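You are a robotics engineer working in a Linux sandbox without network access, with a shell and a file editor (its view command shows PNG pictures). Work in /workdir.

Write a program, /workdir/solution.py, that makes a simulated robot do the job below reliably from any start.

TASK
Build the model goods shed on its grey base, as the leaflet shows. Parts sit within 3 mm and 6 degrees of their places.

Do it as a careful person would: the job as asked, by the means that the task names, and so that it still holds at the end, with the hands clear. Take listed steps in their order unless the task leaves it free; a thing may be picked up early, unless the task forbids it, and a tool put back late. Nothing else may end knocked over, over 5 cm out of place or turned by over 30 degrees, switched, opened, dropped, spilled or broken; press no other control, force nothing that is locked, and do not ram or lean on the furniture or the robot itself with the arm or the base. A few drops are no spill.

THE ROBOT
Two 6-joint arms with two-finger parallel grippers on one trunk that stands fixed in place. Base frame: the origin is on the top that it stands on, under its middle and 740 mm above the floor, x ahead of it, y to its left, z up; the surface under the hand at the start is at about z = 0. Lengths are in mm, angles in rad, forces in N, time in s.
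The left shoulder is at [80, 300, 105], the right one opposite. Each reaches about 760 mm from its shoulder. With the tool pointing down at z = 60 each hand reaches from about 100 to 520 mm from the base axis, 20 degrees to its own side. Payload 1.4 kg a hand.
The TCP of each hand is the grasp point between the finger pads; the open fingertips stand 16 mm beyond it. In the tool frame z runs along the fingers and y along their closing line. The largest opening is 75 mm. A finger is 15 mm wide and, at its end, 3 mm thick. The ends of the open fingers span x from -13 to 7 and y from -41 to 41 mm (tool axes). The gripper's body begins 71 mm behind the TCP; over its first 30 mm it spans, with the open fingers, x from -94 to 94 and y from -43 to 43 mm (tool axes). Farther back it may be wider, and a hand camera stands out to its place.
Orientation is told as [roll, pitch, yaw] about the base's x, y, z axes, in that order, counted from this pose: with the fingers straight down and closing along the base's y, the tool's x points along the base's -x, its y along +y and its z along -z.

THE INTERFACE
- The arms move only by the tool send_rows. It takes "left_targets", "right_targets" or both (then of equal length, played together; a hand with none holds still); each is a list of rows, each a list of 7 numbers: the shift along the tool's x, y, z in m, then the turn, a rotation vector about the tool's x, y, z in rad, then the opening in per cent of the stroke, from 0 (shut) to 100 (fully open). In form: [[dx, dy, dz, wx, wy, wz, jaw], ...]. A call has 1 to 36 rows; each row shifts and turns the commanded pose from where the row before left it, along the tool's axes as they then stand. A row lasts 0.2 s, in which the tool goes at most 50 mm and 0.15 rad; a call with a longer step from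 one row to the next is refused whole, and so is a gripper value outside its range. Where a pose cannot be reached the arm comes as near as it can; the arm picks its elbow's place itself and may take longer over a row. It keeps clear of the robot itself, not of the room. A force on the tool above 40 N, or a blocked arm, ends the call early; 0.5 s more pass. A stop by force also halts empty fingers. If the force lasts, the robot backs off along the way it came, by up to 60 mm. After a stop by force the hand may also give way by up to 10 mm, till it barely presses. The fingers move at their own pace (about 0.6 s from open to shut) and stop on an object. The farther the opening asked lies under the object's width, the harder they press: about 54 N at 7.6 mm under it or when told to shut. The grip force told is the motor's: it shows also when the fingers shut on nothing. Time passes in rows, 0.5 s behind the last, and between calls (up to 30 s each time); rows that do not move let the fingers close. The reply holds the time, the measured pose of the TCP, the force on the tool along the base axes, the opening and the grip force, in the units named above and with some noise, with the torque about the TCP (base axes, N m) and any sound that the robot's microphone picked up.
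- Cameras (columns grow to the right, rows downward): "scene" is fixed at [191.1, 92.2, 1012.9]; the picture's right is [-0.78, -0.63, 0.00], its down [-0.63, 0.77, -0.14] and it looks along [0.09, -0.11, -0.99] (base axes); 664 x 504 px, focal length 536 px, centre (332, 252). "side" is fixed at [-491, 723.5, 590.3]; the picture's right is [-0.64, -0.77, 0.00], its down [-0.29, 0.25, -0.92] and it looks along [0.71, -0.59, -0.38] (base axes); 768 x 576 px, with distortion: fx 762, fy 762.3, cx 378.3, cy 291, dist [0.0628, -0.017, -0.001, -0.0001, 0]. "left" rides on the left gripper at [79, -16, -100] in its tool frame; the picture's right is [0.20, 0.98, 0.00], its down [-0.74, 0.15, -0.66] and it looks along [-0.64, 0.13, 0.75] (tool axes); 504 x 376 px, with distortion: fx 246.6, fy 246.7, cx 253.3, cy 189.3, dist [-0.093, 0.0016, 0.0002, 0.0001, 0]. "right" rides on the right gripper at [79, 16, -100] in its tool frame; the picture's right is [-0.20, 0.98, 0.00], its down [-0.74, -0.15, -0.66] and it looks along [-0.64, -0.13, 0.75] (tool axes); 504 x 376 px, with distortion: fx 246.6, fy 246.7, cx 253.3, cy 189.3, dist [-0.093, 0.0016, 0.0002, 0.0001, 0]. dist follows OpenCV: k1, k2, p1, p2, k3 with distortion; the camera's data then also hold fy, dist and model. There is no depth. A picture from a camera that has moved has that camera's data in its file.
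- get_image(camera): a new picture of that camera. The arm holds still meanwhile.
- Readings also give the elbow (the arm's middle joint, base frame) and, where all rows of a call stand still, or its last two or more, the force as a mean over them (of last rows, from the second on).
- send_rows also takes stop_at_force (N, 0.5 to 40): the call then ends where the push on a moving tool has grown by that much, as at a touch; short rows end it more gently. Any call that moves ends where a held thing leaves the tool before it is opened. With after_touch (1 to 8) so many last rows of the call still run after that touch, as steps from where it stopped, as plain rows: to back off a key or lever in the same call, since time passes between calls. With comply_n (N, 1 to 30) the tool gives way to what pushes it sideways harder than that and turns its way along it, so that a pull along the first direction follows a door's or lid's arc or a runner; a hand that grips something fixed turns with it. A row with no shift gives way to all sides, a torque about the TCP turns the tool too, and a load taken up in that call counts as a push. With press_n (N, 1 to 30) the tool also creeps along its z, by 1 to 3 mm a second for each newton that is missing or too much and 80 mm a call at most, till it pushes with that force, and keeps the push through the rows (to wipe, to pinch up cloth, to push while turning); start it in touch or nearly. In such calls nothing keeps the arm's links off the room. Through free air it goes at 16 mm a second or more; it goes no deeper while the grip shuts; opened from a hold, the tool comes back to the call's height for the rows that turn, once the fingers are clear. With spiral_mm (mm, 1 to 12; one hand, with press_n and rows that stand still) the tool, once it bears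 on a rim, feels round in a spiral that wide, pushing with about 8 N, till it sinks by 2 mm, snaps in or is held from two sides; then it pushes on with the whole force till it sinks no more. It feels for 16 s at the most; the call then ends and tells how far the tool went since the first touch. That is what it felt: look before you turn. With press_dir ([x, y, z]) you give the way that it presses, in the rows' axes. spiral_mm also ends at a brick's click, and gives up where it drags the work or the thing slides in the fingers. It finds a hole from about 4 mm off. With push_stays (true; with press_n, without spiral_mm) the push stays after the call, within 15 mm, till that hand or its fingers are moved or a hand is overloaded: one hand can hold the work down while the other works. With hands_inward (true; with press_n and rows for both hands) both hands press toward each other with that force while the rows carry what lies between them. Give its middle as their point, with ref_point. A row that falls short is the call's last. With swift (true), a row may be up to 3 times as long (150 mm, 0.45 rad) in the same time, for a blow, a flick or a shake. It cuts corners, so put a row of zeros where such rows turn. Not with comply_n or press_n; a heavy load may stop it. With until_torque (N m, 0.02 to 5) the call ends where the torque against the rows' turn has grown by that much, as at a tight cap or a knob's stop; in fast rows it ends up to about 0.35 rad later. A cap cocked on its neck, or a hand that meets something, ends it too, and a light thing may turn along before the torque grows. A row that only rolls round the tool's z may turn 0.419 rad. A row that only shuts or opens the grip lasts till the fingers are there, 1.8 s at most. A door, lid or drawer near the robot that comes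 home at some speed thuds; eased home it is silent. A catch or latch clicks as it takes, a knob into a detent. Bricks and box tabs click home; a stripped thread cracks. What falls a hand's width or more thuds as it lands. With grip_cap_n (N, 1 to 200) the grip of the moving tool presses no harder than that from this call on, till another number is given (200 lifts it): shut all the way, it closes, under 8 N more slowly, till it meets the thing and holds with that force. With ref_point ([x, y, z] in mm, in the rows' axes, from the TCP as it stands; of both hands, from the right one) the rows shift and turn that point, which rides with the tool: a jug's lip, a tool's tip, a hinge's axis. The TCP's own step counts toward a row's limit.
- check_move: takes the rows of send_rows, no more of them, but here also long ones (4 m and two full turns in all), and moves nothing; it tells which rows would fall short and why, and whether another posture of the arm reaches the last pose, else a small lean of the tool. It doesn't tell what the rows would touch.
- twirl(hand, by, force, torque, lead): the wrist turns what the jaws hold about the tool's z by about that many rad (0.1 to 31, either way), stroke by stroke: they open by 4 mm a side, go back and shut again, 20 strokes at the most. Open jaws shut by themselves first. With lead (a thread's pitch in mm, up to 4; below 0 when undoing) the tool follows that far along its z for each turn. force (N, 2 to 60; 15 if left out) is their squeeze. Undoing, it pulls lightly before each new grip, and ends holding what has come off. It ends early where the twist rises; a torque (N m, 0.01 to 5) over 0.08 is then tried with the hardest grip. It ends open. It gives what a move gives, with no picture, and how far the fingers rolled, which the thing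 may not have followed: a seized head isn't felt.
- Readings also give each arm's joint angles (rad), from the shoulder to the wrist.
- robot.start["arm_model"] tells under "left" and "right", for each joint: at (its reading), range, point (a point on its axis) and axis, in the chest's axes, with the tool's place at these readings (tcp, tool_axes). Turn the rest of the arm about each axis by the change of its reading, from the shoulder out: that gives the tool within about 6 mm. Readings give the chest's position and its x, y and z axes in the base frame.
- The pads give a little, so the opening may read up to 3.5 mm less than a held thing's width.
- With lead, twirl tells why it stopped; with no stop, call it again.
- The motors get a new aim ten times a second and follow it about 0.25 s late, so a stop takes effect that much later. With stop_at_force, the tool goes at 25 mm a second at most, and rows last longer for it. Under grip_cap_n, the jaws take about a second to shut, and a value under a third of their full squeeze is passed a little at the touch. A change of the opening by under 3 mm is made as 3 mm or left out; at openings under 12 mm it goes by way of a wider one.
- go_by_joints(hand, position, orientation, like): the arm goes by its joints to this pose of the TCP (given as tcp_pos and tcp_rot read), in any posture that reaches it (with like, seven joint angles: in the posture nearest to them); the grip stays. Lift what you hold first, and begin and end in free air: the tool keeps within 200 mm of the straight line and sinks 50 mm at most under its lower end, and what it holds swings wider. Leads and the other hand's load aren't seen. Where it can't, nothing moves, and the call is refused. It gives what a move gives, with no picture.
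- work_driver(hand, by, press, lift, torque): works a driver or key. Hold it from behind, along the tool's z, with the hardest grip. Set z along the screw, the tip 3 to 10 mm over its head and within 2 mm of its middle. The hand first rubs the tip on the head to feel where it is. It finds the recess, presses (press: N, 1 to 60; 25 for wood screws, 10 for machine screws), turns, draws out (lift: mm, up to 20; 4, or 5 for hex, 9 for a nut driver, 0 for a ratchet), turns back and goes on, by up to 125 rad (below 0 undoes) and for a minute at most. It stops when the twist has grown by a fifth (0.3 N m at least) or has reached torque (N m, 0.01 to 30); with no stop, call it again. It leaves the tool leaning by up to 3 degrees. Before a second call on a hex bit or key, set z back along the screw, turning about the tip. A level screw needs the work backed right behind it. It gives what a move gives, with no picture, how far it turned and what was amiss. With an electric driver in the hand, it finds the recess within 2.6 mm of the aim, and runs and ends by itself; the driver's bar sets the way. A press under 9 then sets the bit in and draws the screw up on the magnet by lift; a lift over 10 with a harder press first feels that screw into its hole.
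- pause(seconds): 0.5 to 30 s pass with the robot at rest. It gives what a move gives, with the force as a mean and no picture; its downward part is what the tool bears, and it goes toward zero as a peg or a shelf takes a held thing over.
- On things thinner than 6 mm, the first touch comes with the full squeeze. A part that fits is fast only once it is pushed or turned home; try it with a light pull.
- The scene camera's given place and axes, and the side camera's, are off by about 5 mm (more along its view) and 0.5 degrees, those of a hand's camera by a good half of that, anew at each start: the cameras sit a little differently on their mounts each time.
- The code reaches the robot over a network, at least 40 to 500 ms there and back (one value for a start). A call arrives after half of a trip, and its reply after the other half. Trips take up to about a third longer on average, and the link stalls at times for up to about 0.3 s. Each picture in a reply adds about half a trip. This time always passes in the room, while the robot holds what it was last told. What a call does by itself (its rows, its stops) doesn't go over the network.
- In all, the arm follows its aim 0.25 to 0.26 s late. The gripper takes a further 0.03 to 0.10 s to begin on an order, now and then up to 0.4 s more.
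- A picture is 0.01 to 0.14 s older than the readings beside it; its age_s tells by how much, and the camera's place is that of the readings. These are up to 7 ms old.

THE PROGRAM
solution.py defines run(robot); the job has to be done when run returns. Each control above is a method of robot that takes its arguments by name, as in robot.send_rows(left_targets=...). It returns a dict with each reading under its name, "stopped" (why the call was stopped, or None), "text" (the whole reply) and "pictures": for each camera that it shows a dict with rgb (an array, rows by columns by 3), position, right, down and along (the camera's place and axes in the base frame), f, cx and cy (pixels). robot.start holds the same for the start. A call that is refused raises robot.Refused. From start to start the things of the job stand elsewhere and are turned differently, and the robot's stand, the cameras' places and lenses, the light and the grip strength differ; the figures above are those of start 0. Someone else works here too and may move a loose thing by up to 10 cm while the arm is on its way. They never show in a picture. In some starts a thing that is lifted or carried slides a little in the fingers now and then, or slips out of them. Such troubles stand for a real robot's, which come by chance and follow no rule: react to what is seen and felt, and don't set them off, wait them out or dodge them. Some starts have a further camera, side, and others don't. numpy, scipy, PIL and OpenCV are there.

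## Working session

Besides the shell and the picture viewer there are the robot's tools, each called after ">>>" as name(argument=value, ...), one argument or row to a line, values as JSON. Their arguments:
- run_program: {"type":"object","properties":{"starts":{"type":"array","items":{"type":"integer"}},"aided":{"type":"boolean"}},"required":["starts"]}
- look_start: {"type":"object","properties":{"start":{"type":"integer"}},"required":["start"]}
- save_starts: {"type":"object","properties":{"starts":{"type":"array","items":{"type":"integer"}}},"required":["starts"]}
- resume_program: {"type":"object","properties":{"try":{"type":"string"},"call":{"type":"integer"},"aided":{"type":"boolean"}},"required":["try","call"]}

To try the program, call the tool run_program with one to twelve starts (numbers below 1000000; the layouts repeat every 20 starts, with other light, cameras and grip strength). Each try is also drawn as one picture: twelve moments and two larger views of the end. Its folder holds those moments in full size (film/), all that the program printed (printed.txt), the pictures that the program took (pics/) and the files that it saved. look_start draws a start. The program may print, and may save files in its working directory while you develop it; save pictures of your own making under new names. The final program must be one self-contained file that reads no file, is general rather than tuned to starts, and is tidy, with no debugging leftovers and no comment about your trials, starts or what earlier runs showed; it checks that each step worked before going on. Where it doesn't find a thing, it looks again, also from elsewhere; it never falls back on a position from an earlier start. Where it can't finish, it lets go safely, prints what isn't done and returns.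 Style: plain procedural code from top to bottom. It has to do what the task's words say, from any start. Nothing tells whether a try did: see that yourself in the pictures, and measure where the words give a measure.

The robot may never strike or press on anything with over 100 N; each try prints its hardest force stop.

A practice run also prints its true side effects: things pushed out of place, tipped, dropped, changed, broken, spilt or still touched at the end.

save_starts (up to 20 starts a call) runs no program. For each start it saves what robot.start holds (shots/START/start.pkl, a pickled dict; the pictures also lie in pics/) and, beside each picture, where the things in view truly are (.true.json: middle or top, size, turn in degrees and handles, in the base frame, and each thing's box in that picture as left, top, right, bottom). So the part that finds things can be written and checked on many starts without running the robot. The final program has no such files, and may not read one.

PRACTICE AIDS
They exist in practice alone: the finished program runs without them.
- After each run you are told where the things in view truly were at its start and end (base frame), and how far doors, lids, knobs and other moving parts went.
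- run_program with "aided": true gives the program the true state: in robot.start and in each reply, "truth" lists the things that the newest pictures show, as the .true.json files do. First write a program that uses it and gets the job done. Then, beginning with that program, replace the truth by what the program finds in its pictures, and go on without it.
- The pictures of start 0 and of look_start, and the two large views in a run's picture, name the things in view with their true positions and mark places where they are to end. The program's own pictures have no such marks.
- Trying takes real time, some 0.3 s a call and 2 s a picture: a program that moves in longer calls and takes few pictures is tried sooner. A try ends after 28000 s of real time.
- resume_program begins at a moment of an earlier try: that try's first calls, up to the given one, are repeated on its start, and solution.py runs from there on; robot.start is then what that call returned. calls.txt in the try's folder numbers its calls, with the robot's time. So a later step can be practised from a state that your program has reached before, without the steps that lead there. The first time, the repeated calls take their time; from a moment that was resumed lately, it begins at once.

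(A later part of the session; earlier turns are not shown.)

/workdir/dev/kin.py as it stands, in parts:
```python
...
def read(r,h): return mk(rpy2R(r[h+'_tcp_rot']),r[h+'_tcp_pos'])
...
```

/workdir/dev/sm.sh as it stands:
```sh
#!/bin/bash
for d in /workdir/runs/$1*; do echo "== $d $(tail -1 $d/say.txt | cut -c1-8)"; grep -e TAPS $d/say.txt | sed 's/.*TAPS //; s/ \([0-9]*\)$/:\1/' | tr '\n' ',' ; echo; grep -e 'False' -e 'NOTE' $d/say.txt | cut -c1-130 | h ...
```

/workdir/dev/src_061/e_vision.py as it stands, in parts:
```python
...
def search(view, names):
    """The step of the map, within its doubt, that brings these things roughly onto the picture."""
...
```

```bash
cd /workdir/dev; ./sm.sh 061 8 | cut -c1-260; grep -h END ../runs/061_*/say.txt | cut -c1-100 | head -50
```

```text
== /workdir/runs/061_start7000 [1526] E
post 1:1,post 2:1,post 3:1,post 4:1,post 5:2,post 6:1,partition:1,gable 1:1,gable 2:1,plain:1,window 1:1,window 1:1,door:1,window 2:1,beam:1,roof:1,chimney:1,vent:1,barrel:1,pot:1,
[637] NOTE recheck post 2 False [-0.25 -0.07  0.34  0.04  0.02 -0.18]
[723]   NOTE slid [0.77 0.78 0.8  0.8  0.65 0.48] [-0.98  0.01 -0.1   0.05 -1.79  0.15]
[933] NOTE recheck post 4 False [-0.14 -0.02  0.35  0.04 -0.03 -0.24]
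[945] NOTE recheck post 5 False [-0.03  0.1   0.12  0.02 -0.04 -0.23]
[950] NOTE recheck post 6 False [ 0.34  0.06  0.31  0.12 -0.15 -0.21]
[956] NOTE recheck partition False [0.38 0.44 0.28 0.04 0.11 0.09]
[960] NOTE recheck gable 1 False [ 0.45 -0.54  0.18 -0.21 -0.17  0.32]
[966] NOTE recheck gable 2 False [ 0.46 -0.09  0.31  0.24  0.13  0.34]
The shed is built.
== /workdir/runs/061_start7001 [1709] E
post 1:1,post 2:2,post 3:2,post 4:1,post 5:1,post 6:1,partition:1,gable 1:1,gable 2:1,plain:1,window 1:1,door:1,window 2:1,beam:1,beam:1,roof:3,chimney:1,vent:1,barrel:1,pot:1,
[631] NOTE recheck post 4 False [-0.02 -0.21  0.15  0.03 -0.11  0.28]
[717]   NOTE slid [0.46 0.58 0.64 0.59 0.4  0.43] [ 2.35 -0.02  4.08  0.27 -2.01  0.44]
[1216] NOTE dropped roof [ 396.52 -263.27   88.47] stopped in row 13 (right hand): the held thing left the tool; the commanded pos
[1217] take right roof -> False 16.8s
[1318]   NOTE slid [0.29 0.5  0.51 0.51 0.51 0.51] [-0.45 -0.01  0.62  0.06  6.04  0.05]
[1582] spot barrel -> False 0.0s
[1677] NOTE recheck roof True [ 1.33  0.06 -0.14 -0.05 -0.01 -0.04]
The shed is built.
== /workdir/runs/061_start7002 [1777] E
post 1:1,post 2:1,post 3:1,post 4:1,post 5:1,post 6:1,partition:1,gable 1:1,gable 2:1,plain:1,window 1:1,door:1,window 2:1,beam:1,beam:2,beam:1,beam:1,roof:1,chimney:1,vent:3,barrel:1,pot:1,
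[14] seek mat -> False 1.3s
[1109]   NOTE slid [ 0.41 -0.13 -0.13 -0.13  0.19  0.09  0.24  0.45  0.35 -0.08  0.42  0.27  0.12 -0.  ] [ 3.6  -0.01  5.57 -0.01 
[1205]   NOTE slid [ 0.43 -0.13 -0.13 -0.13  0.35  0.03  0.26  0.43 -0.09 -0.07  0.32  0.18  0.11 -0.03] [ 3.58 -0.01  5.37 -0.01 
[1228] spot beam -> False 0.3s
[1321] NOTE recheck partition False [ 0.62  0.29  0.39 -0.11  0.05  0.02]
[1412] spot chimney -> False 0.1s
[1412] take right chimney -> False 12.9s
[1418] spot chimney -> False 0.4s
The shed is built.
== /workdir/runs/061_start7003 [1373] E
post 1:1,post 2:1,post 3:1,post 4:1,post 5:1,post 6:1,partition:1,gable 1:1,gable 2:1,plain:1,window 1:1,door:1,window 2:1,beam:1,roof:2,chimney:1,vent:1,barrel:2,pot:1,
[230] spot barrel -> False 0.1s
[235] spot barrel -> False 0.1s
[235] inspect barrel -> False 17.3s
[568] NOTE recheck post 3 False [-0.05  0.16  0.37  0.06 -0.03 -0.04]
[1152] spot vent -> False 0.2s
[1235]   NOTE slid [ 0.41 -0.13  0.43  0.36  0.3 ] [ 2.45  0.01  1.93 -0.01  0.14  0.02]
[1348] NOTE recheck roof True [-0.26 -0.51 -0.14  0.14 -0.01 -0.  ]
The shed is built.
== /workdir/runs/061_start7004 [1653] E
post 1:1,post 2:3,post 3:1,post 4:1,post 5:1,post 6:1,partition:1,gable 1:1,gable 1:1,gable 2:1,plain:1,window 1:1,door:1,window 2:1,beam:1,beam:1,roof:1,chimney:1,vent:1,barrel:1,pot:1,
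[780] NOTE recheck post 1 False [ 0.11 -0.07  0.32 -0.07  0.12 -0.09]
[785] NOTE recheck post 2 False [-0.02 -0.17  0.29 -0.13 -0.12  0.02]
[992]   NOTE slid [ 0.38 -0.14  0.32  0.38  0.29  0.08] [ 0.82  0.06  2.97 -0.02  1.34  0.02]
[1231] spot beam -> False 0.4s
[1522] spot barrel -> False 0.0s
[1630] NOTE recheck roof True [-0.17 -0.24 -0.06  0.07 -0.01  0.46]
The shed is built.
== /workdir/runs/061_start7005 [1636] E
post 1:1,post 2:2,post 3:1,post 4:2,post 5:1,post 6:1,partition:1,gable 1:1,gable 2:1,plain:1,window 1:1,door:1,window 2:1,beam:1,roof:1,chimney:1,vent:1,barrel:1,barrel:1,pot:1,
[500]   NOTE slid [ 0.61 -0.09 -0.09 -0.09  0.65  0.41] [-0.71  0.01  3.28 -0.06  2.02 -0.01]
[719]   NOTE slid [ 0.71  0.79 -0.06  0.58  0.51  0.51] [-1.69 -0.   -1.86 -0.   -0.   -0.01]
[726]   NOTE slid [ 0.74 -0.06  0.71  0.69  0.74  0.47] [ 2.27  0.    2.99  0.04  3.41 -0.01]
[784] NOTE recheck partition False [-0.11 -0.21  0.26  0.08  0.07 -0.06]
[1265] spot barrel -> False 0.1s
[1265] take right barrel -> False 11.5s
[1297]   NOTE slid [ 0.4   0.55 -0.13 -0.13  0.27  0.11] [-1.28  0.03 -0.98 -0.04  0.28  0.05]
[1308]   NOTE slid [0.32 0.08 0.43 0.33] [ 2.32  0.01  1.86 -0.01  0.26  0.01]
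The shed is built.
== /workdir/runs/061_start7008 [1496] E
post 1:1,post 2:1,post 3:1,post 4:1,post 5:1,post 6:2,partition:1,gable 1:1,gable 2:1,plain:1,window 1:1,door:1,window 2:1,beam:1,roof:1,chimney:1,vent:1,barrel:1,pot:1,
[462]   NOTE slid [ 0.57 -0.09 -0.09  0.62  0.47  0.48] [-0.37  0.    2.77 -0.04  2.32  0.01]
[525]   NOTE slid [ 0.7  -0.07 -0.07  0.69  0.72  0.44] [-0.57  0.01  1.8  -0.04  2.95 -0.01]
[536]   NOTE slid [ 0.68  0.74  0.71 -0.07  0.53  0.4 ] [ 0.37 -0.01 -1.25  0.04 -3.46 -0.03]
[542]   NOTE slid [0.55 0.7  0.63] [ 0.48  0.    2.16 -0.   -0.36 -0.02]
[863] NOTE recheck post 1 False [-0.27 -0.12  0.47 -0.01  0.02  0.1 ]
[869] NOTE recheck partition False [-0.62 -0.22  0.3  -0.05 -0.03 -0.09]
[904]   NOTE slid [ 0.68 -0.07  0.68  0.71  0.56  0.37] [ 0.97 -0.02  2.21  0.03 -1.25 -0.11]
[1009]   NOTE slid [ 0.56  0.6  -0.1  -0.1   0.48  0.29] [-0.48 -0.03 -1.12 -0.03 -0.84  0.07]
The shed is built.
== /workdir/runs/061_start7012 [1330] E
post 1:1,post 2:1,post 3:1,post 4:2,post 5:1,post 6:1,partition:1,gable 1:1,gable 2:1,plain:1,window 1:1,door:1,window 2:1,beam:1,roof:1,chimney:1,vent:1,barrel:1,pot:1,
[419]   NOTE slid [ 0.71  0.71 -0.06  0.69  0.4   0.39] [-0.23 -0.02 -3.88  0.13  0.81  0.06]
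[423]   NOTE slid [0.71 0.65 0.85 0.83 0.83 0.83] [-0.23 -0.01  3.82  0.04  0.28  0.03]
[507]   NOTE slid [0.56 0.61 0.64 0.63 0.63 0.61] [ 0.15 -0.03  1.68  0.07 -2.42 -0.01]
[533] spot partition -> False 0.1s
[758]   NOTE slid [ 0.67  0.69 -0.07 -0.07  0.47  0.49] [-0.67  0.02 -1.5  -0.   -0.29 -0.06]
[899] spot window 2 -> False 0.1s
[1008]   NOTE slid [0.5  0.56 0.57 0.57 0.57 0.57] [-0.57  0.   -0.14 -0.02  2.68  0.2 ]
[1139] spot vent -> False 0.1s
The shed is built.
== /workdir/runs/061_start7016 [1394] E
post 1:1,post 2:2,post 3:1,post 4:1,post 5:1,post 6:1,partition:1,gable 1:1,gable 2:1,plain:1,window 1:1,door:1,window 2:1,beam:1,roof:1,roof:2,chimney:1,vent:1,barrel:1,pot:1,
[819]   NOTE slid [ 0.61  0.7   0.72 -0.09 -0.09  0.29] [-0.7  -0.01 -0.2  -0.09 -1.88  0.03]
[938] take left roof -> False 16.7s
[1194] spot vent -> False 0.2s
[1282] spot barrel -> False 0.1s
[1370] NOTE recheck roof True [ 1.16  0.41 -0.1  -0.07 -0.    0.03]
The shed is built.
== /workdir/runs/061_start7036 [1545] E
post 1:1,post 2:1,post 3:1,post 4:1,post 5:1,post 6:2,partition:1,gable 1:1,gable 2:1,plain:1,window 1:1,door:1,window 2:1,beam:1,roof:1,roof:1,chimney:1,vent:1,barrel:1,pot:1,
[1043] take left roof -> False 17.2s
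[1311] spot vent -> False 0.1s
[1407] spot barrel -> False 0.0s
[1513] NOTE recheck roof True [ 0.37  0.5  -0.11 -0.05 -0.01 -0.05]
The shed is built.
[1526] END chimney [ 0.41 -0.41  0.3  -0.14 -0.09 -0.05]
[1526] END vent [-0.15  0.05  0.13  0.09  0.04 -0.33]
[1526] END barrel [ 0.43 -0.38  0.15  0.48  0.08 -0.15]
[1526] END pot [ 0.31  0.22 -0.24 -0.06  0.04 -0.05]
[1709] END chimney [-0.39  0.16  0.36  0.05  0.07 -0.27]
[1709] END vent [ 0.25  0.18  0.34 -0.06  0.13 -0.33]
[1709] END barrel [ 0.27 -0.51  0.2  -0.22 -0.42 -0.4 ]
[1709] END pot [-0.14 -0.39 -0.05  0.06 -0.02  0.22]
[1777] END chimney [ 0.12 -0.13  0.36 -0.03 -0.06 -0.56]
[1777] END vent [-0.02 -0.05  0.33  0.    0.14 -0.2 ]
[1777] END barrel [ 0.21  0.73  0.2  -0.02 -0.1  -0.42]
[1777] END pot [-0.03  0.32 -0.26 -0.07 -0.01  0.19]
[1373] END chimney [0.12 0.18 0.31 0.11 0.32 0.04]
[1373] END vent [-0.48 -0.26  0.35 -0.25 -0.03 -0.41]
[1373] END barrel [ 0.3  -0.14  0.1  -0.3   0.95  0.22]
[1373] END pot [ 0.04 -0.27 -0.12  0.04 -0.12 -0.1 ]
[1653] END chimney [-0.06  0.05  0.22 -0.06  0.14  0.43]
[1653] END vent [ 0.06 -0.13  0.1   0.03  0.01  0.48]
[1653] END barrel [ 0.16 -0.45  0.19  0.13 -0.3   0.29]
[1653] END pot [ 0.02 -0.33 -0.14 -0.04 -0.02  0.16]
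[1636] END chimney [ 0.13  0.05  0.35 -0.16 -0.18 -0.07]
[1636] END vent [0.28 0.15 0.29 0.03 0.14 0.3 ]
[1636] END barrel [-0.21  0.51 -0.04  0.09  0.31 -0.69]
[1636] END pot [ 0.02  0.02 -0.27 -0.1  -0.14  0.39]
[1496] END chimney [ 0.21 -0.35  0.28 -0.16  0.06 -0.12]
[1496] END vent [ 0.01  0.58  0.2  -0.06  0.13  0.13]
[1496] END barrel [-0.63  0.21  0.19 -0.15  0.12 -0.13]
[1496] END pot [ 0.06 -0.02 -0.24  0.13  0.05 -0.42]
[1330] END chimney [ 0.16 -0.02  0.3  -0.33  0.09 -0.01]
[1330] END vent [ 0.03  0.31  0.21  0.06 -0.07  0.06]
[1330] END barrel [-0.15  0.63  0.32  0.08 -0.31 -0.36]
[1330] END pot [ 0.4   0.06 -0.32 -0.1   0.01 -0.25]
[1394] END chimney [-0.04 -0.24  0.26  0.08 -0.05  0.03]
[1394] END vent [ 0.36 -0.32  0.27 -0.12  0.09 -0.74]
[1394] END barrel [-0.39 -0.28  0.01 -0.34 -0.33  0.15]
[1394] END pot [-0.36 -0.07 -0.2  -0.03 -0.02  0.08]
[1545] END chimney [ 0.34  0.29  0.28 -0.08  0.08 -0.12]
[1545] END vent [ 0.25 -0.09  0.3   0.15 -0.05 -0.09]
[1545] END barrel [-0.4   0.08 -0.05 -0.49 -0.15 -0.43]
[1545] END pot [ 0.23 -0.3  -0.08 -0.05  0.01 -0.03]
```

```bash
cd /workdir/dev; cat films.py; cat t97.py; OMP_NUM_THREADS=1 python t97.py roof 061 2>&1 | tail -30
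```

```text
"""python films.py RUN start... : the last scene pictures side by side"""
import sys,glob,cv2,numpy as np
sys.path.insert(0,'/workdir/dev')
from camu import sheet
ims=[]
for s in sys.argv[2:]:
    f=sorted(glob.glob(f'/workdir/runs/{int(sys.argv[1]):03d}_start{s}/pics/*scene.png'))[-1];ims.append(cv2.imread(f)[...,::-1].copy())
sheet(ims,3 if len(ims)>4 else 2,'/workdir/v/a.png',1,sys.argv[2:])
import glob,re,sys,numpy as np
np.set_printoptions(precision=1,suppress=True,linewidth=200)
def vec(s): return np.array(s.split(),float)
PART=sys.argv[1];A=[];first=[];drag=[]
for d in sorted(sum([glob.glob(f'/workdir/runs/{n}_*') for n in sys.argv[2:]],[])):
    on=False
    for l in open(d+'/say.txt'):
        m=re.match(r'\[(\d+)\] STEP (\w+(?: \d)?) (left|right) .* (base|wall rack|None) \[',l)
        if m: on=m[2]==PART and m[4]=='base';seq=[];low=False
        if not on: continue
        if 'lowered' in l: low=True
        m=re.search(r'seen True \[([^]]*)\] (\S+)',l)
        if m:
            if low:
                seq.append((vec(m[1]),float(m[2])))
                if len(seq)==1: first.append((seq[0][0][0],seq[0][0][2],seq[0][1]))
                else: drag.append(seq[-1][0][0]-seq[-2][0][0])
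            else: seq=[]
            low=False
        m=re.search(r'seated\? (\w+(?: \d)?) (\w+) \[([^]]*)\] \[([^]]*)\]',l)
        if m and seq: A.append((len(seq),seq[-1][0][0],seq[-1][0][2],seq[-1][1],vec(m[3])[0]));on=False
A=np.array(A);first=np.array(first)
print('first stops: x',np.percentile(abs(first[:,0]),[50,80,95,100]),'z',np.percentile(first[:,1],[0,10,50,90,100]),'height',np.percentile(first[:,2],[0,10,50,80,90,100]),len(first))
print('drag in 2nd push',np.sort(drag))
for n in (1,2):
    B=A[(A[:,0]>1)==(n>1)];print(n,len(B),'release z',np.percentile(B[:,2],[0,50,100]),'x after - x before',np.sort(B[:,4]-B[:,1]))
first stops: x [0.9 1.5 1.6 1.8] z [0.2 0.9 1.5 2.4 3. ] height [0.6 1.6 2.2 2.9 3.2 3.4] 14
drag in 2nd push []
1 10 release z [0.2 1.4 3. ] x after - x before [-0.3 -0.3 -0.3 -0.2 -0.1  0.1  0.2  0.3  0.3  0.7]
Traceback (most recent call last):
  File "/workdir/dev/t97.py", line 26, in <module>
    B=A[(A[:,0]>1)==(n>1)];print(n,len(B),'release z',np.percentile(B[:,2],[0,50,100]),'x after - x before',np.sort(B[:,4]-B[:,1]))
                                                      ~~~~~~~~~~~~~^^^^^^^^^^^^^^^^^^^
IndexError: index -1 is out of bounds for axis 0 with size 0
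```

```bash
cd /workdir/runs; for s in 7008 7012 7016 7001; do echo == $s; grep -e 'seated? roof' -e 'recheck roof' -e 'seated? beam' 061_start$s/say.txt | cut -c1-170; done; cat ../dev/src/h_look.py
```

```text
== 7008
[1038]   seated? beam True [-242.53  174.39  -97.82    0.04   -0.01   -3.59] [0.53 0.87 0.21 0.1  0.07 0.13]
[1113]   seated? beam True [ 0.35  0.23  0.42  0.22  0.03 -0.01] [0.23 0.27 0.24 1.18 0.26 0.2 ]
[1114]   seated? roof True [267.65  83.74 -75.07   0.03  -0.01  -1.45] [0.14 0.24 0.18 0.05 0.05 0.06]
[1184]   seated? roof True [-0.06 -0.12  0.09  0.03 -0.03 -0.31] [0.19 0.21 0.29 0.16 0.13 0.12]
[1474] NOTE recheck roof True [-1.45 -0.11  0.02  0.02 -0.04  0.11]
[1491]   seated? roof True [-1.52  0.12 -0.16  0.2  -0.    0.24] [0.2  0.2  0.28 0.16 0.13 0.12]
== 7012
[905]   seated? beam True [607.63 -71.31 -96.85  -0.07  -0.04  -9.03] [0.61 1.81 0.62 0.11 0.09 0.19]
[976]   seated? beam True [-0.09 -0.06  0.38 -0.02  0.09  0.12] [0.3  0.28 0.32 1.3  0.26 0.16]
[977]   seated? roof True [-277.83  115.99  -74.38    0.06   -0.14  155.52] [0.24 0.34 0.27 0.06 0.06 0.09]
[1039]   seated? roof True [-0.15 -0.14 -0.48 -0.03 -0.02 -0.39] [0.25 0.31 0.34 0.34 0.17 0.18]
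[1311] NOTE recheck roof True [-0.79 -0.13  0.01  0.1  -0.02 -0.15]
[1327]   seated? roof True [-1.55  0.1  -0.28  0.19 -0.03  0.09] [0.18 0.22 0.27 0.15 0.15 0.15]
== 7016
[851]   seated? beam True [129.23 191.05 -97.82   0.01  -0.08  87.13] [0.22 0.31 0.17 0.1  0.06 0.09]
[920]   seated? beam True [ 0.98 -0.6   0.1  -0.4  -0.05  0.28] [0.2  0.29 0.26 1.28 0.28 0.2 ]
[921]   seated? roof True [  77.52 -192.22  -75.3     0.06   -0.04 -105.3 ] [0.16 0.16 0.14 0.05 0.05 0.06]
[952]   seated? roof True [  77.64 -192.    -75.42    0.04   -0.04 -105.31] [0.22 0.22 0.26 0.07 0.06 0.1 ]
[992]   seated? roof True [  47.48 -220.03  -74.71   -0.17   -0.17   91.56] [0.33 0.3  0.42 0.15 0.17 0.14]
[1080]   seated? roof True [ 1.15  0.34 -0.33 -0.09 -0.02  0.17] [0.16 0.23 0.22 0.23 0.12 0.13]
[1370] NOTE recheck roof True [ 1.16  0.41 -0.1  -0.07 -0.    0.03]
[1389]   seated? roof True [ 1.16  0.56 -0.17 -0.08  0.1  -0.16] [0.17 0.27 0.24 0.27 0.13 0.14]
== 7001
[1038]   seated? beam True [230.15 279.57 -97.81   0.01   0.01 -46.1 ] [0.29 0.17 0.23 0.1  0.06 0.07]
[1115]   seated? beam True [-1.54  0.31  0.26 -0.23 -0.09 -0.02] [0.18 0.27 0.27 1.32 0.26 0.17]
[1186]   seated? beam True [ 0.49 -0.16  0.31  0.02 -0.05  0.07] [0.17 0.29 0.22 1.32 0.21 0.19]
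[1200]   seated? roof True [ 136.87 -236.38  -74.76   -0.03    0.01   95.62] [0.44 0.55 0.49 0.1  0.1  0.26]
[1287]   seated? roof True [ 136.93 -259.7   -74.93    0.15   -0.06   97.06] [0.82 0.84 0.67 0.45 0.4  1.58]
[1398]   seated? roof True [ 1.05 -0.07 -0.57 -0.18 -0.19  0.12] [0.17 0.26 0.26 0.27 0.13 0.13]
[1677] NOTE recheck roof True [ 1.33  0.06 -0.14 -0.05 -0.01 -0.04]
[1703]   seated? roof True [ 1.43  0.13 -0.12 -0.15 -0.03  0.02] [0.21 0.22 0.33 0.17 0.15 0.13]


# ---------------------------------------------------------------- looking

# How far each loose thing must be turned each way to show all its looks, in degrees.
YAW_SPANS = {"base": 180, "roof": 180, "beam": 90, "chimney": 45, "barrel": 0, "vent": 90, "pot": 0, "mat": 5, "leaflet": 10}
TWINS = {"base": 180, "roof": 180, "vent": 90}  # turned by this, they look much the same from afar
ROUGHLY, TUMBLED, UNSETTLED = spread(6, 6, 0.3, 0.05, 0.05, 4), spread(2.5, 2.5, 2.5, 5, 5, 5), spread(2, 1, 2, 1.5, 1.5, 1)
CREEP, SLID, ROCKED = spread(0.15, 0.02, 0.3, 0.05, 0.2, 0.05), spread(0.5, 0, 0.5, 0, 3.5, 0), spread(0, 0, 0, 2, 2, 0)
# How a part may have moved in the fingers: down by so many mm, and tipped toward its heavier end by so many degrees.
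SLIDES = [(down, 0) for down in (0, -4, 3, 7, 11, 15)] + list(itertools.product((2, 9), (8, 16, 25, 35)))
REFUTED = {}  # poses of loose parts that did not go with the width that the fingers found


def picture(robot, camera):
    return make_view(camera + " camera", robot.get_image(camera=camera)["pictures"][camera])


def share_of(shown, names):
    """The share of the edges of these things that a fit has found; 0 if hardly any are in view."""
    counts, shares = np.array([shown.get(name, (0, 0)) for name in names], float).reshape(-1, 2).T
    return counts @ shares / counts.sum() if counts.sum() >= 14 else 0.0


def confirm(view, names):
    """Fits these things to the picture and keeps the fit if their edges show. Things that
    spoil it are left out and count as unsure from then on. Returns the things that show."""
    before = remember()
    shown = fit(view, names) if names else {}
    missed = [name for name, (count, share) in shown.items() if count >= 40 and share < 0.2]
    rest = [name for name in names if name not in missed]
    if missed and share_of(shown, rest) > 0.4:
        recall(before)
        shown = fit(view, rest)
    if share_of(shown, rest) <= 0.4:
        recall(before)
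        return []
    for name in missed:
        FRAMES[name]["sure"] = False
    return [name for name in rest if share_of(shown, [name]) > 0.4]


def spot(view, name, cov, enough, twin=None):
    """Seeks a thing, with all that is on it, round its mapped pose and that of its twin. True if enough of its edges show."""
    before, results = remember(), []
    for _ in range(3 if twin else 1):
        if results:
            FRAMES[name]["T"] = max(results, key=first)[1][1][name]["T"] @ turn("z", twin * DEG)
        loosen(name, cov)
        fit(view, family(name))
        results.append((share_of(fit(view, family(name)), family(name)), remember()))
        recall(before)
    share, best = max(results, key=first)
    say("  share", name, round(share, 2))
    if share > enough:
        recall(best)
        for other in family(name):
            FRAMES[other]["sure"] = True
    return share > enough


def check_grip(view, hand, room):
    """Fits the held part where it has been in the fingers or, if that is clearly better and
    shows in the picture, where it may have slid to, with this much room below it."""
    held, grip, before = ARMS[hand]["held"], hand + " grip", remember()
    down, results = np.r_[-where(grip)[2, :3] * (1, 0, 1), 0, 0, 0], [(0.3, before)]

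    def outline(seen_from):
        return apply(where(held, seen_from), FRAMES[held]["form"]["outline"])

    unmoved, lever = project(view, outline(view["camera"])), np.cross(outline(grip).mean(0) - (0, 0, 8), down[:3])[1]
    for slid, tipped in SLIDES:
        if slid > room + 2 or tipped and (abs(lever) < 10 or max(map(first, results[:7])) > 0.5):
            continue
        FRAMES[grip]["T"] = FRAMES[grip]["T"] @ nudge(slid * down) @ at(z=8) @ turn("y", np.sign(lever) * tipped * DEG) @ at(z=-8)
        loosen(grip, SLID + 6 * np.outer(down, down) if slid else CREEP)
        fit(view, [held])
        if not slid:
            results.append((agreement(view, held), remember()))
        else:
            shows = length(project(view, outline(view["camera"])) - unmoved).mean() > 2.2
            results.append((shows * agreement(view, held) - max(0.05, 0.22 * (1 - results[1][0])), remember()))
        recall(before)
    recall(max(results, key=first)[1])
    say("  NOTE slid" if max(results, key=first)[0] > max(results[1][0], 0.3) else "  grip shares", np.array([r[0] for r in results[1:]]), six(offset(before[1][grip]["T"], FRAMES[grip]["T"])))


def find_ends(views, name):
    """Slides a long part along itself to where its ends show clearly better, if there is such a place."""
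    T = FRAMES[name]["T"]

    def worth(shift):
        FRAMES[name]["T"] = T @ at(shift)
        near, match = abs(shift) < 2, np.mean([agreement(view, name) for view in views])
        return max(match, 0.3) if near else match - 0.1

    shift = max(np.arange(-36, 37, 1.5), key=worth)
    FRAMES[name]["T"] = T @ at(shift * (abs(shift) > 2))
    if abs(shift) > 2:
        say("NOTE ends", shift)
        loosen(name, spread(1.5, 0, 0, 0, 0, 0))


def look(robot, hand, name=None, may_hide=False, room=20.0):
    """Takes a picture and corrects the map by it. True unless it fails to show this thing where it is mapped."""
    view, held = picture(robot, hand), ARMS[hand]["held"]
    if held:
        check_grip(view, hand, room)
    shown = confirm(view, [other for other in scenery() if FRAMES[other]["sure"]])
    if not name:
        return True
    seen = FRAMES[name]["sure"] and set(shown) & set(family(name))
    if not seen and not (may_hide and len(expected_edges(view, family(name))["index"]) < 40):
        FRAMES[name]["sure"] = False
        search = ((0.05 * ROUGHLY + ROCKED * (name in RACKED), 0.45) if FRAMES[name]["parent"] or held else
                  (0.2 * TUMBLED, 0.45) if lean_of(where(name)) > 4 * DEG else (ROUGHLY, 0.65, TWINS.get(name)))
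        if not spot(view, name, *search):
            return False
    if lean_of(where(name)) > 4 * DEG and not FRAMES[name]["parent"]:
        touch_down(name)
    if name == "beam":
        find_ends([view], name)
    return True


def viewpoint(points, names, earlier):
    """A hand and joint angles from which its camera has these points, and many edges of these things,
    in view, from another side than in these earlier camera poses."""
    middle, size = points.mean(0), length(np.ptp(points, axis=0))
    count, best = 600, []
    for hand in HANDS:
        tilt, aside = RANDOM.normal(-5, 15, count) * DEG, RANDOM.normal(0, 8, count) * DEG
        farther = 1 + 0.8 * RANDOM.random(count) ** 2
        T = turn("z", RANDOM.uniform(-np.pi, np.pi, count)) @ turn("x", aside) @ turn("y", tilt) @ DOWN
        sight = unit(RANDOM.normal((0, -0.33, 1), (0.12, 0.06, 0), (count, 3))) * ((150 + 0.35 * size) * farther)[:, None]
        T[:, :3, 3] = middle - apply(T @ FRAMES[hand + " camera"]["T"], sight[:, None])[:, 0]
        q = joints_at(hand, T)
        usable = np.flatnonzero(room_in_joints(hand, q) > 0.05)
        if not len(usable):
            continue
        margin = 15 + 2 * min(doubt(hand)[2], 12)
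        usable = usable[clearance(hand, q[usable], [STROKE], obstacles(hand), load_of(hand)) > margin]
        cost = 3 * farther + np.abs(tilt) + np.abs(aside) + 0.15 * length(np.nan_to_num(q) - ARMS[hand]["q"])
        for C in earlier:
            sides = unit((T @ FRAMES[hand + " camera"]["T"])[:, :3, 3] - middle)
            cost += 3 * np.exp(-np.square(length(sides - unit(C[:3, 3] - middle)) / 0.7))
        for k in usable[np.argsort(cost[usable])[:12]]:
            put("lookout", T[k] @ FRAMES[hand + " camera"]["T"], np.zeros((6, 6)))
            edges = np.bincount(expected_edges({**FIRST_VIEWS[hand], "camera": "lookout"}, names)["index"], minlength=len(names))
            best.append((cost[k] - 3 * np.log(edges + 5).mean(), hand, q[k]))
    return min(best, key=first)[1:] if best else None


def face(robot, name, earlier, margin=0.0, besides=()):
    """Brings a hand's camera before a thing, with this margin round it and these other things in view. Returns the hand, or None."""
    points = apply(where(name), FRAMES[name]["form"]["outline"])
    chosen = viewpoint(np.concatenate([points - (margin, margin, 0), points + (margin, margin, 0)]), [*family(name), *besides], earlier)
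    if chosen:
        ARMS[chosen[0]]["jaw"] = STROKE
    return chosen[0] if chosen and travel(robot, *chosen) else None


def inspect(robot, name):
    """Looks at a thing from near by, and if need be from elsewhere. True if it is where it is mapped."""
    earlier = []
    for _ in range(2):
        hand = face(robot, name, earlier)
        if hand and look(robot, hand, name):
            return True
        earlier += [where(hand + " camera")] if hand else []
    return False


def gauge(robot, name, support):
    """Measures anew, from two sides or more, how a part sits on its support."""
    loosen(name, UNSETTLED)
    earlier = []
    for count in range(5):
        hand = face(robot, name, earlier, 10, [support])
        if hand and look(robot, hand, name, may_hide=True):
            earlier.append(where(hand + " camera"))
        say("  gauged", name, hand, hand and where(hand + " camera", "base")[:3, 3].round(), six(offset(nearest_seat(name), where(name, support))), doubt(name, support)[:3])
        if len(earlier) > 1 and (doubt(name, support)[:3] < 0.25 + 0.12 * count).all():
            break


def seek(view, name, area, shunned=(1e4, 1e4)):
    """Maps an upright thing where the fixed camera's picture shows it best, away from the shunned spot. True if it shows."""
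    put(name, at(*area.mean(0)), ROUGHLY, None, FORMS[kind_of(name)])
    found = [T for score, T in candidates(view, name, YAW_SPANS[name] * DEG, area) if score > 0 and length(T[:2, 3] - shunned) > 15]
    if found:
        FRAMES[name]["T"] = found[0]
        confirm(view, [name])
        loosen(name, ROUGHLY)
    FRAMES[name]["absent"] = not found
    return bool(found)


def round_the_mat():
    return np.clip(where("mat")[:2, 3] + [(-500, -400), (300, 400)], *WORK_AREA)


def fixed_view(robot, heading):
    for hand in HANDS:
        park(robot, hand, heading)
    return picture(robot, "scene")


def overview(robot, ahead=None):
    """The fixed camera's picture with the arms parked. What they hide is filled in from a picture with the arms ahead."""
    ahead, view = ahead or fixed_view(robot, 0.0), fixed_view(robot, 2.3)
    hidden = np.zeros(view["rgb"].shape[:2], np.uint8)
    for hand, arm in ARMS.items():
        centres, radii = arm_balls(hand, arm["q"], hand_balls(hand, [STROKE]))
        seen = apply(inverse(where(view["camera"])), centres)
        for pixel, radius in zip(project(view, seen), (radii + 15) * view["focal"][0] / seen[:, 2]):
            cv2.circle(hidden, pixel.astype(int).tolist(), int(radius), 1, -1)
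    return {**view, "rgb": np.where(hidden[..., None], ahead["rgb"], view["rgb"])}


def look_alikes(name):
    """The ways to turn a part so that it fills about the same box, one of each that looks different; no turn comes first."""
    low, high, found = FRAMES[name]["form"]["low"], FRAMES[name]["form"]["high"], [np.eye(4)]
    for T in CUBE_TURNS if name in STEPS else ():
        if np.abs(np.abs(T[:3, :3]) @ (high - low) - (high - low)).max() < 5.2 and all(differ(name, T, other) for other in found):
            found.append(T)
    return at(*(low + high) / 2) @ np.array(found) @ at(*-(low + high) / 2)


def judge(views, name, poses, lead):
    """Fits a thing to these pictures from each of these poses, and then from the best fit turned over in each way. Keeps
    the best of those if it shows well in two of the pictures and has this lead over the others. Upright counts as likelier."""
    before = remember()

    def trial(T, cov, enough):
        put(name, T, cov if name in STEPS else ROUGHLY)
        touch_down(name)
        for view in views[::-1]:
            fit(view, family(name))
        if name == "beam":
            find_ends(views, name)
        shares, T = [share_of(fit(view, family(name)), family(name)) for view in views], where(name)
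        say("  judged", T[:3, 3], T[:3, 2], np.array(shares), np.array([agreement(view, name) for view in views]), np.array([resemblance(view, name) for view in views]), where(name)[:3, 3], where(name)[:3, 2])
        worth = np.mean([agreement(view, name) + 3 * resemblance(view, name) for view in views]) + 0.6 * T[2, 2]
        if name in REFUTED and not differ(name, T, REFUTED[name]):
            worth -= 0.8
        result = worth if sorted(shares)[-2] > enough else -9, T, remember()
        recall(before)
        return result

    best = max((trial(T, TUMBLED, 0.55) for T in poses), key=first)
    if best[0] == -9:
        return False
    results = [trial(T, 0.2 * TUMBLED, 0.3) for T in best[1] @ look_alikes(name)]
    best, *others = sorted([max(best, results[0], key=first), *results[1:]], key=first, reverse=True)
    if others and best[0] < others[0][0] + lead:
        return False
    recall(best[2])
    loosen(name, 0.1 * TUMBLED * (name in STEPS))
    touch_down(name)
    FRAMES[name]["sure"] = True
    return True


def locate(robot, name):
    """Makes sure where a thing is. If it is not where it is mapped, looks again and again, from
    other sides, at the place where the pictures so far make it likeliest to be."""
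    absent = FRAMES[name]["absent"]
    if not absent and inspect(robot, name):
        return True
    last, area, views, searched = where(name), round_the_mat(), [], []
    for other in family(name):
        FRAMES[other]["sure"] &= name not in STEPS
    view = overview(robot)
    if name in LOOSE and not absent and lean_of(last) < 6 * DEG and seek(view, name, area, last[:2, 3]) and inspect(robot, name):
        return True
    put(name, last, TUMBLED)
    FRAMES[name]["absent"] = True
    clues = [clue(view, name)]
    for count in range(12):
        found = resting_poses(clues, name, area, last[:3, 3], searched)
        say("  found", name, [(round(float(score), 2), T[:3, 3].round(), T[:3, 2]) for score, T in found])
        FRAMES[name].update(T=found[0][1], absent=False)
        likely = [T for score, T in found if score > 0.6 * found[0][0]] + [*last @ look_alikes(name)][:1 if absent else None]
        if len(views) > 1 and judge(views[-3:], name, likely, 0.5 - 0.08 * len(views)):
            return True
        if views:
            searched.append(apply(where(name), skin_of(name)[:, :3]).mean(0))
        if found[0][0] < (0.1 if views else 0.25):
            FRAMES[name]["T"] = at(*np.clip(last[:2, 3] + RANDOM.normal(0, 25 * count, 2), *area))
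        hand = face(robot, name, [view["pose"] for view in clues[1:]], 0 if views and found[0][0] > 0.5 else 50)
        FRAMES[name]["absent"] = True
        if hand:
            view = picture(robot, hand)
            confirm(view, [other for other in scenery() if FRAMES[other]["sure"]])
            clues.append(clue(view, name))
            views.append({**view, "camera": f"lookout {len(views) % 3}"})
            put(views[-1]["camera"], np.eye(4), np.zeros((6, 6)), view["camera"])
            hang(views[-1]["camera"], None)
    FRAMES[name].update(T=last, absent=absent)
    return False


def enter_kit():
    """The mat with the two racks on it, and the parts that stand in those."""
    put("mat", np.eye(4), ROUGHLY, None, FORMS["mat"])
    for rack, place in (("post rack", at(-98, -225)), ("wall rack", at(-53, 225))):
        put(rack, place, spread(2, 2, 0.3, 0.05, 0.05, 0.7), "mat", FORMS[rack])
    for name, (rack, place) in RACKED.items():
        put(name, place, spread(0.4, 0.4, 0.1, 0.3, 0.2, 0.6), rack, FORMS[kind_of(name)])


def beside_the_mat(aside=0.0):
    """Hulls for other people's work on either side of the mat: low things, tall things and leaflets.
    They leave room for a part that lies so far to the left of the mat's middle."""
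    parts = [(360, block(340, 800, (0, 35), "lead")), (405, block(340, 800, (0, 110), "lead")),
             (450, plate([(155, 0), (310, 270), (410, 0)], 800, "lead"))]
    return [moved_hull(part["planes"], where("mat") @ at(y=side * (max(gap, side * aside + 30) + 400))) for gap, part in parts for side in (-1, 1)]


def survey(robot):
    """Maps the work area from the fixed camera; returns whether the kit is there."""
    pictures = robot.start["pictures"]
    enter_arms(robot.start)
    enter_fixtures()
    put("scene camera", camera_pose(pictures["scene"]), np.zeros((6, 6)))
    FIXTURES["unknown"] = [box((150, 900), (-900, 900), (0, 100), "lead")["planes"]]
    for hand in HANDS:
        FIRST_VIEWS[hand] = make_view(hand + " camera", pictures[hand])
        confirm(FIRST_VIEWS[hand], [f"{hand} finger {side}" for side in FINGERS])
        set_aim(robot, hand)
    enter_kit()
    FRAMES["mat"]["absent"] = True
    for ahead in (make_view("scene camera", pictures["scene"]), None, None):
        view = FIRST_VIEWS["scene"] = overview(robot, ahead)
        if seek(view, "mat", WORK_AREA + [(200, 300), (-200, -300)]):
            break
    else:
        return False
    seek(view, "leaflet", where("mat")[:2, 3] + [(60, -150), (220, 150)])
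    FIXTURES["unknown"] = beside_the_mat()
    for name in LOOSE:
        seek(view, name, round_the_mat())
    return True
```

```bash
cd /workdir/dev; cat > t99.py <<'E'
import glob,re,sys,numpy as np
np.set_printoptions(precision=1,suppress=True,linewidth=200)
rows=[]
for d in sorted(sum([glob.glob(f'/workdir/runs/{n}_*') for n in sys.argv[1:]],[])):
    try: L=open(d+'/say.txt').read().splitlines()
    except: continue
    xs=[(i,np.array(m[1].split(),float)[0]) for i,l in enumerate(L) for m in [re.search(r'seated\? roof True \[([^]]*)\]',l)] if m]
    ch=[i for i,l in enumerate(L) if 'STEP chimney' in l]
    if not ch or not xs: continue
    before=[x for i,x in xs if i<ch[0]][-1];after=[x for i,x in xs if i>ch[0]]
    ends={m[1]:np.array(m[2].split(),float) for l in L for m in [re.search(r'END (\w+) \[([^]]*)\]',l)] if m}
    if after: rows.append((before,after[0],after[-1],len(after)))
R=np.array(rows);print(len(R))
print('before',np.sort(abs(R[:,0])));print('slide',np.sort(R[:,1]-R[:,0]));print('final',np.sort(abs(R[:,2])));print('n',R[:,3])
E
python t99.py 042 046 050 057 061
```

```text
51
before [0.  0.1 0.1 0.1 0.1 0.1 0.1 0.1 0.1 0.1 0.2 0.2 0.2 0.2 0.2 0.2 0.2 0.3 0.3 0.3 0.3 0.3 0.3 0.3 0.3 0.3 0.3 0.5 0.5 0.5 0.5 0.5 0.6 0.6 0.6 0.6 0.6 0.7 0.7 0.7 0.7 0.8 0.8 0.9 0.9 1.  1.1 1.1 1.1
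 1.2 1.4]
slide [-3.3 -2.2 -2.  -2.  -2.  -1.9 -1.7 -1.6 -1.5 -1.4 -1.2 -1.1 -1.  -1.  -1.  -1.  -1.  -0.8 -0.7 -0.7 -0.6 -0.6 -0.5 -0.4 -0.4 -0.3 -0.3 -0.3 -0.2 -0.2 -0.2 -0.1 -0.1 -0.1 -0.  -0.   0.   0.1  0.1
  0.1  0.1  0.1  0.1  0.2  0.2  0.3  0.3  0.4  0.4  0.4  0.6]
final [0.  0.  0.1 0.1 0.1 0.1 0.1 0.2 0.2 0.2 0.2 0.2 0.2 0.3 0.4 0.4 0.4 0.4 0.4 0.4 0.4 0.5 0.5 0.5 0.6 0.6 0.7 0.7 0.7 0.7 0.7 0.8 0.9 1.  1.  1.1 1.1 1.2 1.2 1.3 1.4 1.4 1.5 1.5 1.5 1.5 1.6 1.7 1.8
 1.9 2.1]
n [1. 1. 2. 1. 1. 1. 1. 1. 2. 1. 1. 1. 1. 2. 1. 1. 1. 1. 1. 1. 1. 1. 1. 1. 1. 1. 1. 2. 1. 1. 1. 1. 1. 1. 1. 1. 1. 1. 1. 1. 1. 1. 1. 1. 1. 1. 1. 1. 1. 1. 1.]
```

```bash
cd /workdir/dev; cat dv.py | head -90; ls ../runs/061_start7008 | head -40
```

```text
"""dev harness: the core plus logging, aided map, overlays"""
import glob,pickle,json,sys,time,os
sys.path.insert(0,'/workdir/dev')
for _f in sorted(glob.glob('/workdir/dev/src/[a-z]_*.py')): exec(compile(open(_f).read(),_f,'exec'))
from camu import sheet,start
np.set_printoptions(precision=2,suppress=True,linewidth=200)
KIND={'goods shed base':'base','grooved timber post':'post','door panel':'door','window panel':'window','plain brick panel':'plain','plastered partition':'partition','brick gable':'gable','ridge beam':'beam','slate roof':'roof'}
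def truth_of(s): return json.load(open(f'/workdir/shots/{s%20}/pics/000_scene.true.json'))['things']
def aided_map(truth,leaf=((470,257),(507,-143))):
    x,y=truth[1]['centre'][0]+25,truth[1]['centre'][1]-48
    put('mat',at(x+98,y+225),spread(3,3,.1,.01,.01,.1),form=FORMS['mat'])
    put('post rack',at(x,y),spread(.5,.5,.1,.02,.02,.2),form=FORMS['post rack']);put('wall rack',at(x+45,y+450),spread(2,2,.1,.02,.02,.2),form=FORMS['wall rack'])
    n={}
    for t in truth:
        k=KIND[t['name']];n[k]=n.get(k,0)+1;name=f'{k} {n[k]}' if k in('post','window','gable') else k
        put(name,at(*t['centre'][:2],t['foot_top_z'][0],t['yaw']*DEG),spread(.7,.7,.1,.05,.05,.6) if k in('base','roof','beam') else spread(.6,.6,.1,.2,.2,.6),form=FORMS[k])
    A,B=np.array(leaf,float);u=unit(B-A);m=np.array([-u[1],u[0]])
    FIXTURES['leaflet']=[solid([(*(p+m*d),z) for p in(A-5*u,B+5*u) for d,z in((0,0),(150,262),(250,0))],'lead')['planes']]
LOG=[];_picture=picture;_fit=fit;T0=time.time()
def picture(robot,hand):
    dump();v=_picture(robot,hand);LOG.append(dict(view={**v,'rgb':v['rgb'].astype(np.uint8),'slopes':{}},hand=hand,arms={h:dict(a) for h,a in ARMS.items()},before=small(remember()),fits=[]));v['n']=len(LOG)-1;return v
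def small(m): return m[0].astype(np.float32)[:6*len(m[1]),:6*len(m[1])].copy(),{n:{k:v for k,v in f.items() if k not in('form','gain')} for n,f in m[1].items()}
def fit(view,names):
    t=time.time();r=_fit(view,names)
    if 'n' in view and LOG[view['n']]: LOG[view['n']]['fits'].append((names,r,small(remember())[1]))
    say('  fit',view.get('n'),{k:(int(c),round(float(s),2)) for k,(c,s) in r.items() if c},f'{time.time()-t:.1f}s');return r
OUT=[]
def say(*a):
    OUT.append(' '.join(str(x) for x in a))
    if os.path.basename(os.getcwd())=='dev': print(OUT[-1])
    else: open('say.txt','a').write(f'[{time.time()-T0:.0f}] '+OUT[-1]+'\n')
def dump():
    os.makedirs('L',exist_ok=True)
    for i,l in enumerate(LOG):
        if l is not None: pickle.dump(l,open(f'L/{i:03d}.pkl','wb'))
        if i<len(LOG)-1: LOG[i]=None
class Lazy:
    def __init__(s,d): s.f=sorted(glob.glob(d+'/L/*.pkl'))
    def __len__(s): return len(s.f)
    def __getitem__(s,i): return pickle.load(open(s.f[i],'rb'))
def rundir(n,s=''): return sorted(glob.glob(f'/workdir/runs/{n:03d}_*{s}'))[0]
def runlog(n,s=''): return Lazy(rundir(n,s))
def form_of(n): return FINGERS[int(n.split()[-1])] if 'finger' in n else FORMS.get(kind_of(n))
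def load(l,k=None):
    """sets the map to before a logged picture (k None) or after its k-th fit"""
    cov,fr=l['before'];fr=fr if k is None or not l['fits'] else l['fits'][k][2]
    FRAMES.clear();COV[:]=0;COV[:len(cov),:len(cov)]=cov;ARMS.clear();ARMS.update({h:dict(a) for h,a in l['arms'].items()})
    for n,f in fr.items(): FRAMES[n]={**f,'form':form_of(n),'gain':np.eye(len(COV))[f['rows']]}
    for h in HANDS: place_arm(h)
    return {**l['view'],'rgb':l['view']['rgb'].astype(np.float32),'slopes':{}}
def overlay(view,names,s=2,crop=None,gam=0.7):
    im=(255*(view['rgb']/255)**gam).astype(np.uint8);im=cv2.resize(im,None,fx=s,fy=s,interpolation=cv2.INTER_CUBIC)
    e=expected_edges(view,names) if names else {'index':[]}
    if len(e['index']):
        px,_=edge_pixels(view,e);m,w=measure(view,e,px,2.5)
        for p,a,b in zip(px,m,w): cv2.circle(im,tuple(int(round(v*16)) for v in (p+.5)*s-.5),14,(0,255,0) if abs(a)<1 and b>.3 else (255,255,0) if b>.3 else (255,0,255),-1,cv2.LINE_AA,4)
    return im if crop is None else im[int(crop[2]*s):int(crop[3]*s),int(crop[0]*s):int(crop[1]*s)]
def show(n,idx,s=1.5,cols=3,crop=(52,452,0,260),names=None,k=-1,st='',out='a'):
    L=runlog(n,st) if isinstance(n,int) else n;ims=[]
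    for i in idx:
        v=load(L[i],k);ims.append(overlay(v,[x for x in things() if 'finger' not in x or L[i]['hand'] in x] if names is None else names,s,crop))
    sheet(ims,cols,f'/workdir/v/{out}.png',1,list(idx))
def rect(view,T,ax,ra,rb,off,s=8,gam=0.6,grid=10):
    """view of the plane of thing pose T (camera axes) spanned by axes ax=(a,b); b is up"""
    a=np.arange(ra[0],ra[1],1/s);b=np.arange(rb[1],rb[0],-1/s);A,B=np.meshgrid(a,b);P=np.full((A.size,3),float(off));P[:,ax[0]]=A.ravel();P[:,ax[1]]=B.ravel()
    m=project(view,apply(T,P)).astype(np.float32).reshape(*A.shape,2)
    im=(255*(np.clip(cv2.remap(view['rgb'],m[...,0],m[...,1],cv2.INTER_CUBIC),0,255)/255.)**gam).astype(np.uint8)
    for x in range(-200,201,grid):
        for y in range(-200,201,grid): cv2.circle(im,(int((x-ra[0])*s),int((rb[1]-y)*s)),2 if x==0 or y==0 else 1,(0,255,255),-1)
    return im
def six(x): return np.r_[x[:3],x[3:]/DEG].round(2)
def begin(robot,layout):
    enter_arms(robot.start);enter_fixtures(robot.start['pictures']['scene']['position']);aided_map(truth_of(layout))
    for h in HANDS:
        confirm(make_view(h+' camera',robot.start['pictures'][h]),[f'{h} finger -1',f'{h} finger 1'],0.3);set_aim(robot,h)
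        say(h,'mount',six(offset(ARMS[h]['mount'],FRAMES[h+' camera']['T'])))
def report(layout):
    tr={KIND[t['name']]:t for t in truth_of(layout)};P=np.array(truth_of(layout)[1]['centre'][:2])+(25,-48)
    d=where('post rack')[:2,3]-P
    say('rack off',d.round(1),round(yaw_of(where('post rack'))/DEG,1),'wall',(where('wall rack','post rack')[:2,3]).round(1),'mat',where('mat','post rack')[:2,3].round(1),'leaflet',(where('leaflet')[:2,3]-where('mat')[:2,3]).round())
    W=at(*P)@inverse(where('post rack'))
    for n in('base','roof','beam'):
        T=W@where(n);say(' ',n,FRAMES[n]['sure'],(T[:2,3]-tr[n]['centre'][:2]).round(1),round(T[2,3],1),round((yaw_of(T)/DEG-tr[n]['yaw']+180)%360-180,1))
    say(' ',*[f"{n} {FRAMES[n]['sure']} {(W@where(n))[:3,3].round()} {yaw_of(where(n))/DEG:.0f}" for n in('chimney','barrel','vent','pot')])
def layout_here(): return int(os.getcwd().split('start')[-1])%20
def wrap(name,show=lambda r:r):
    f=globals()[name]
    def g(*a,**k):
        t=time.time();r=f(*a,**k);say(name,*[x for x in a if isinstance(x,str)],'->',show(r),f'{time.time()-t:.1f}s');return r
    globals()[name]=g
L
calls.txt
ck_0.pkl
ck_1.pkl
ck_10.pkl
ck_11.pkl
ck_12.pkl
ck_13.pkl
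ck_14.pkl
ck_15.pkl
ck_16.pkl
ck_17.pkl
ck_18.pkl
ck_2.pkl
ck_3.pkl
ck_4.pkl
ck_5.pkl
ck_6.pkl
ck_7.pkl
ck_8.pkl
ck_9.pkl
film
film.png
pics
printed.txt
say.txt
solution.py
```

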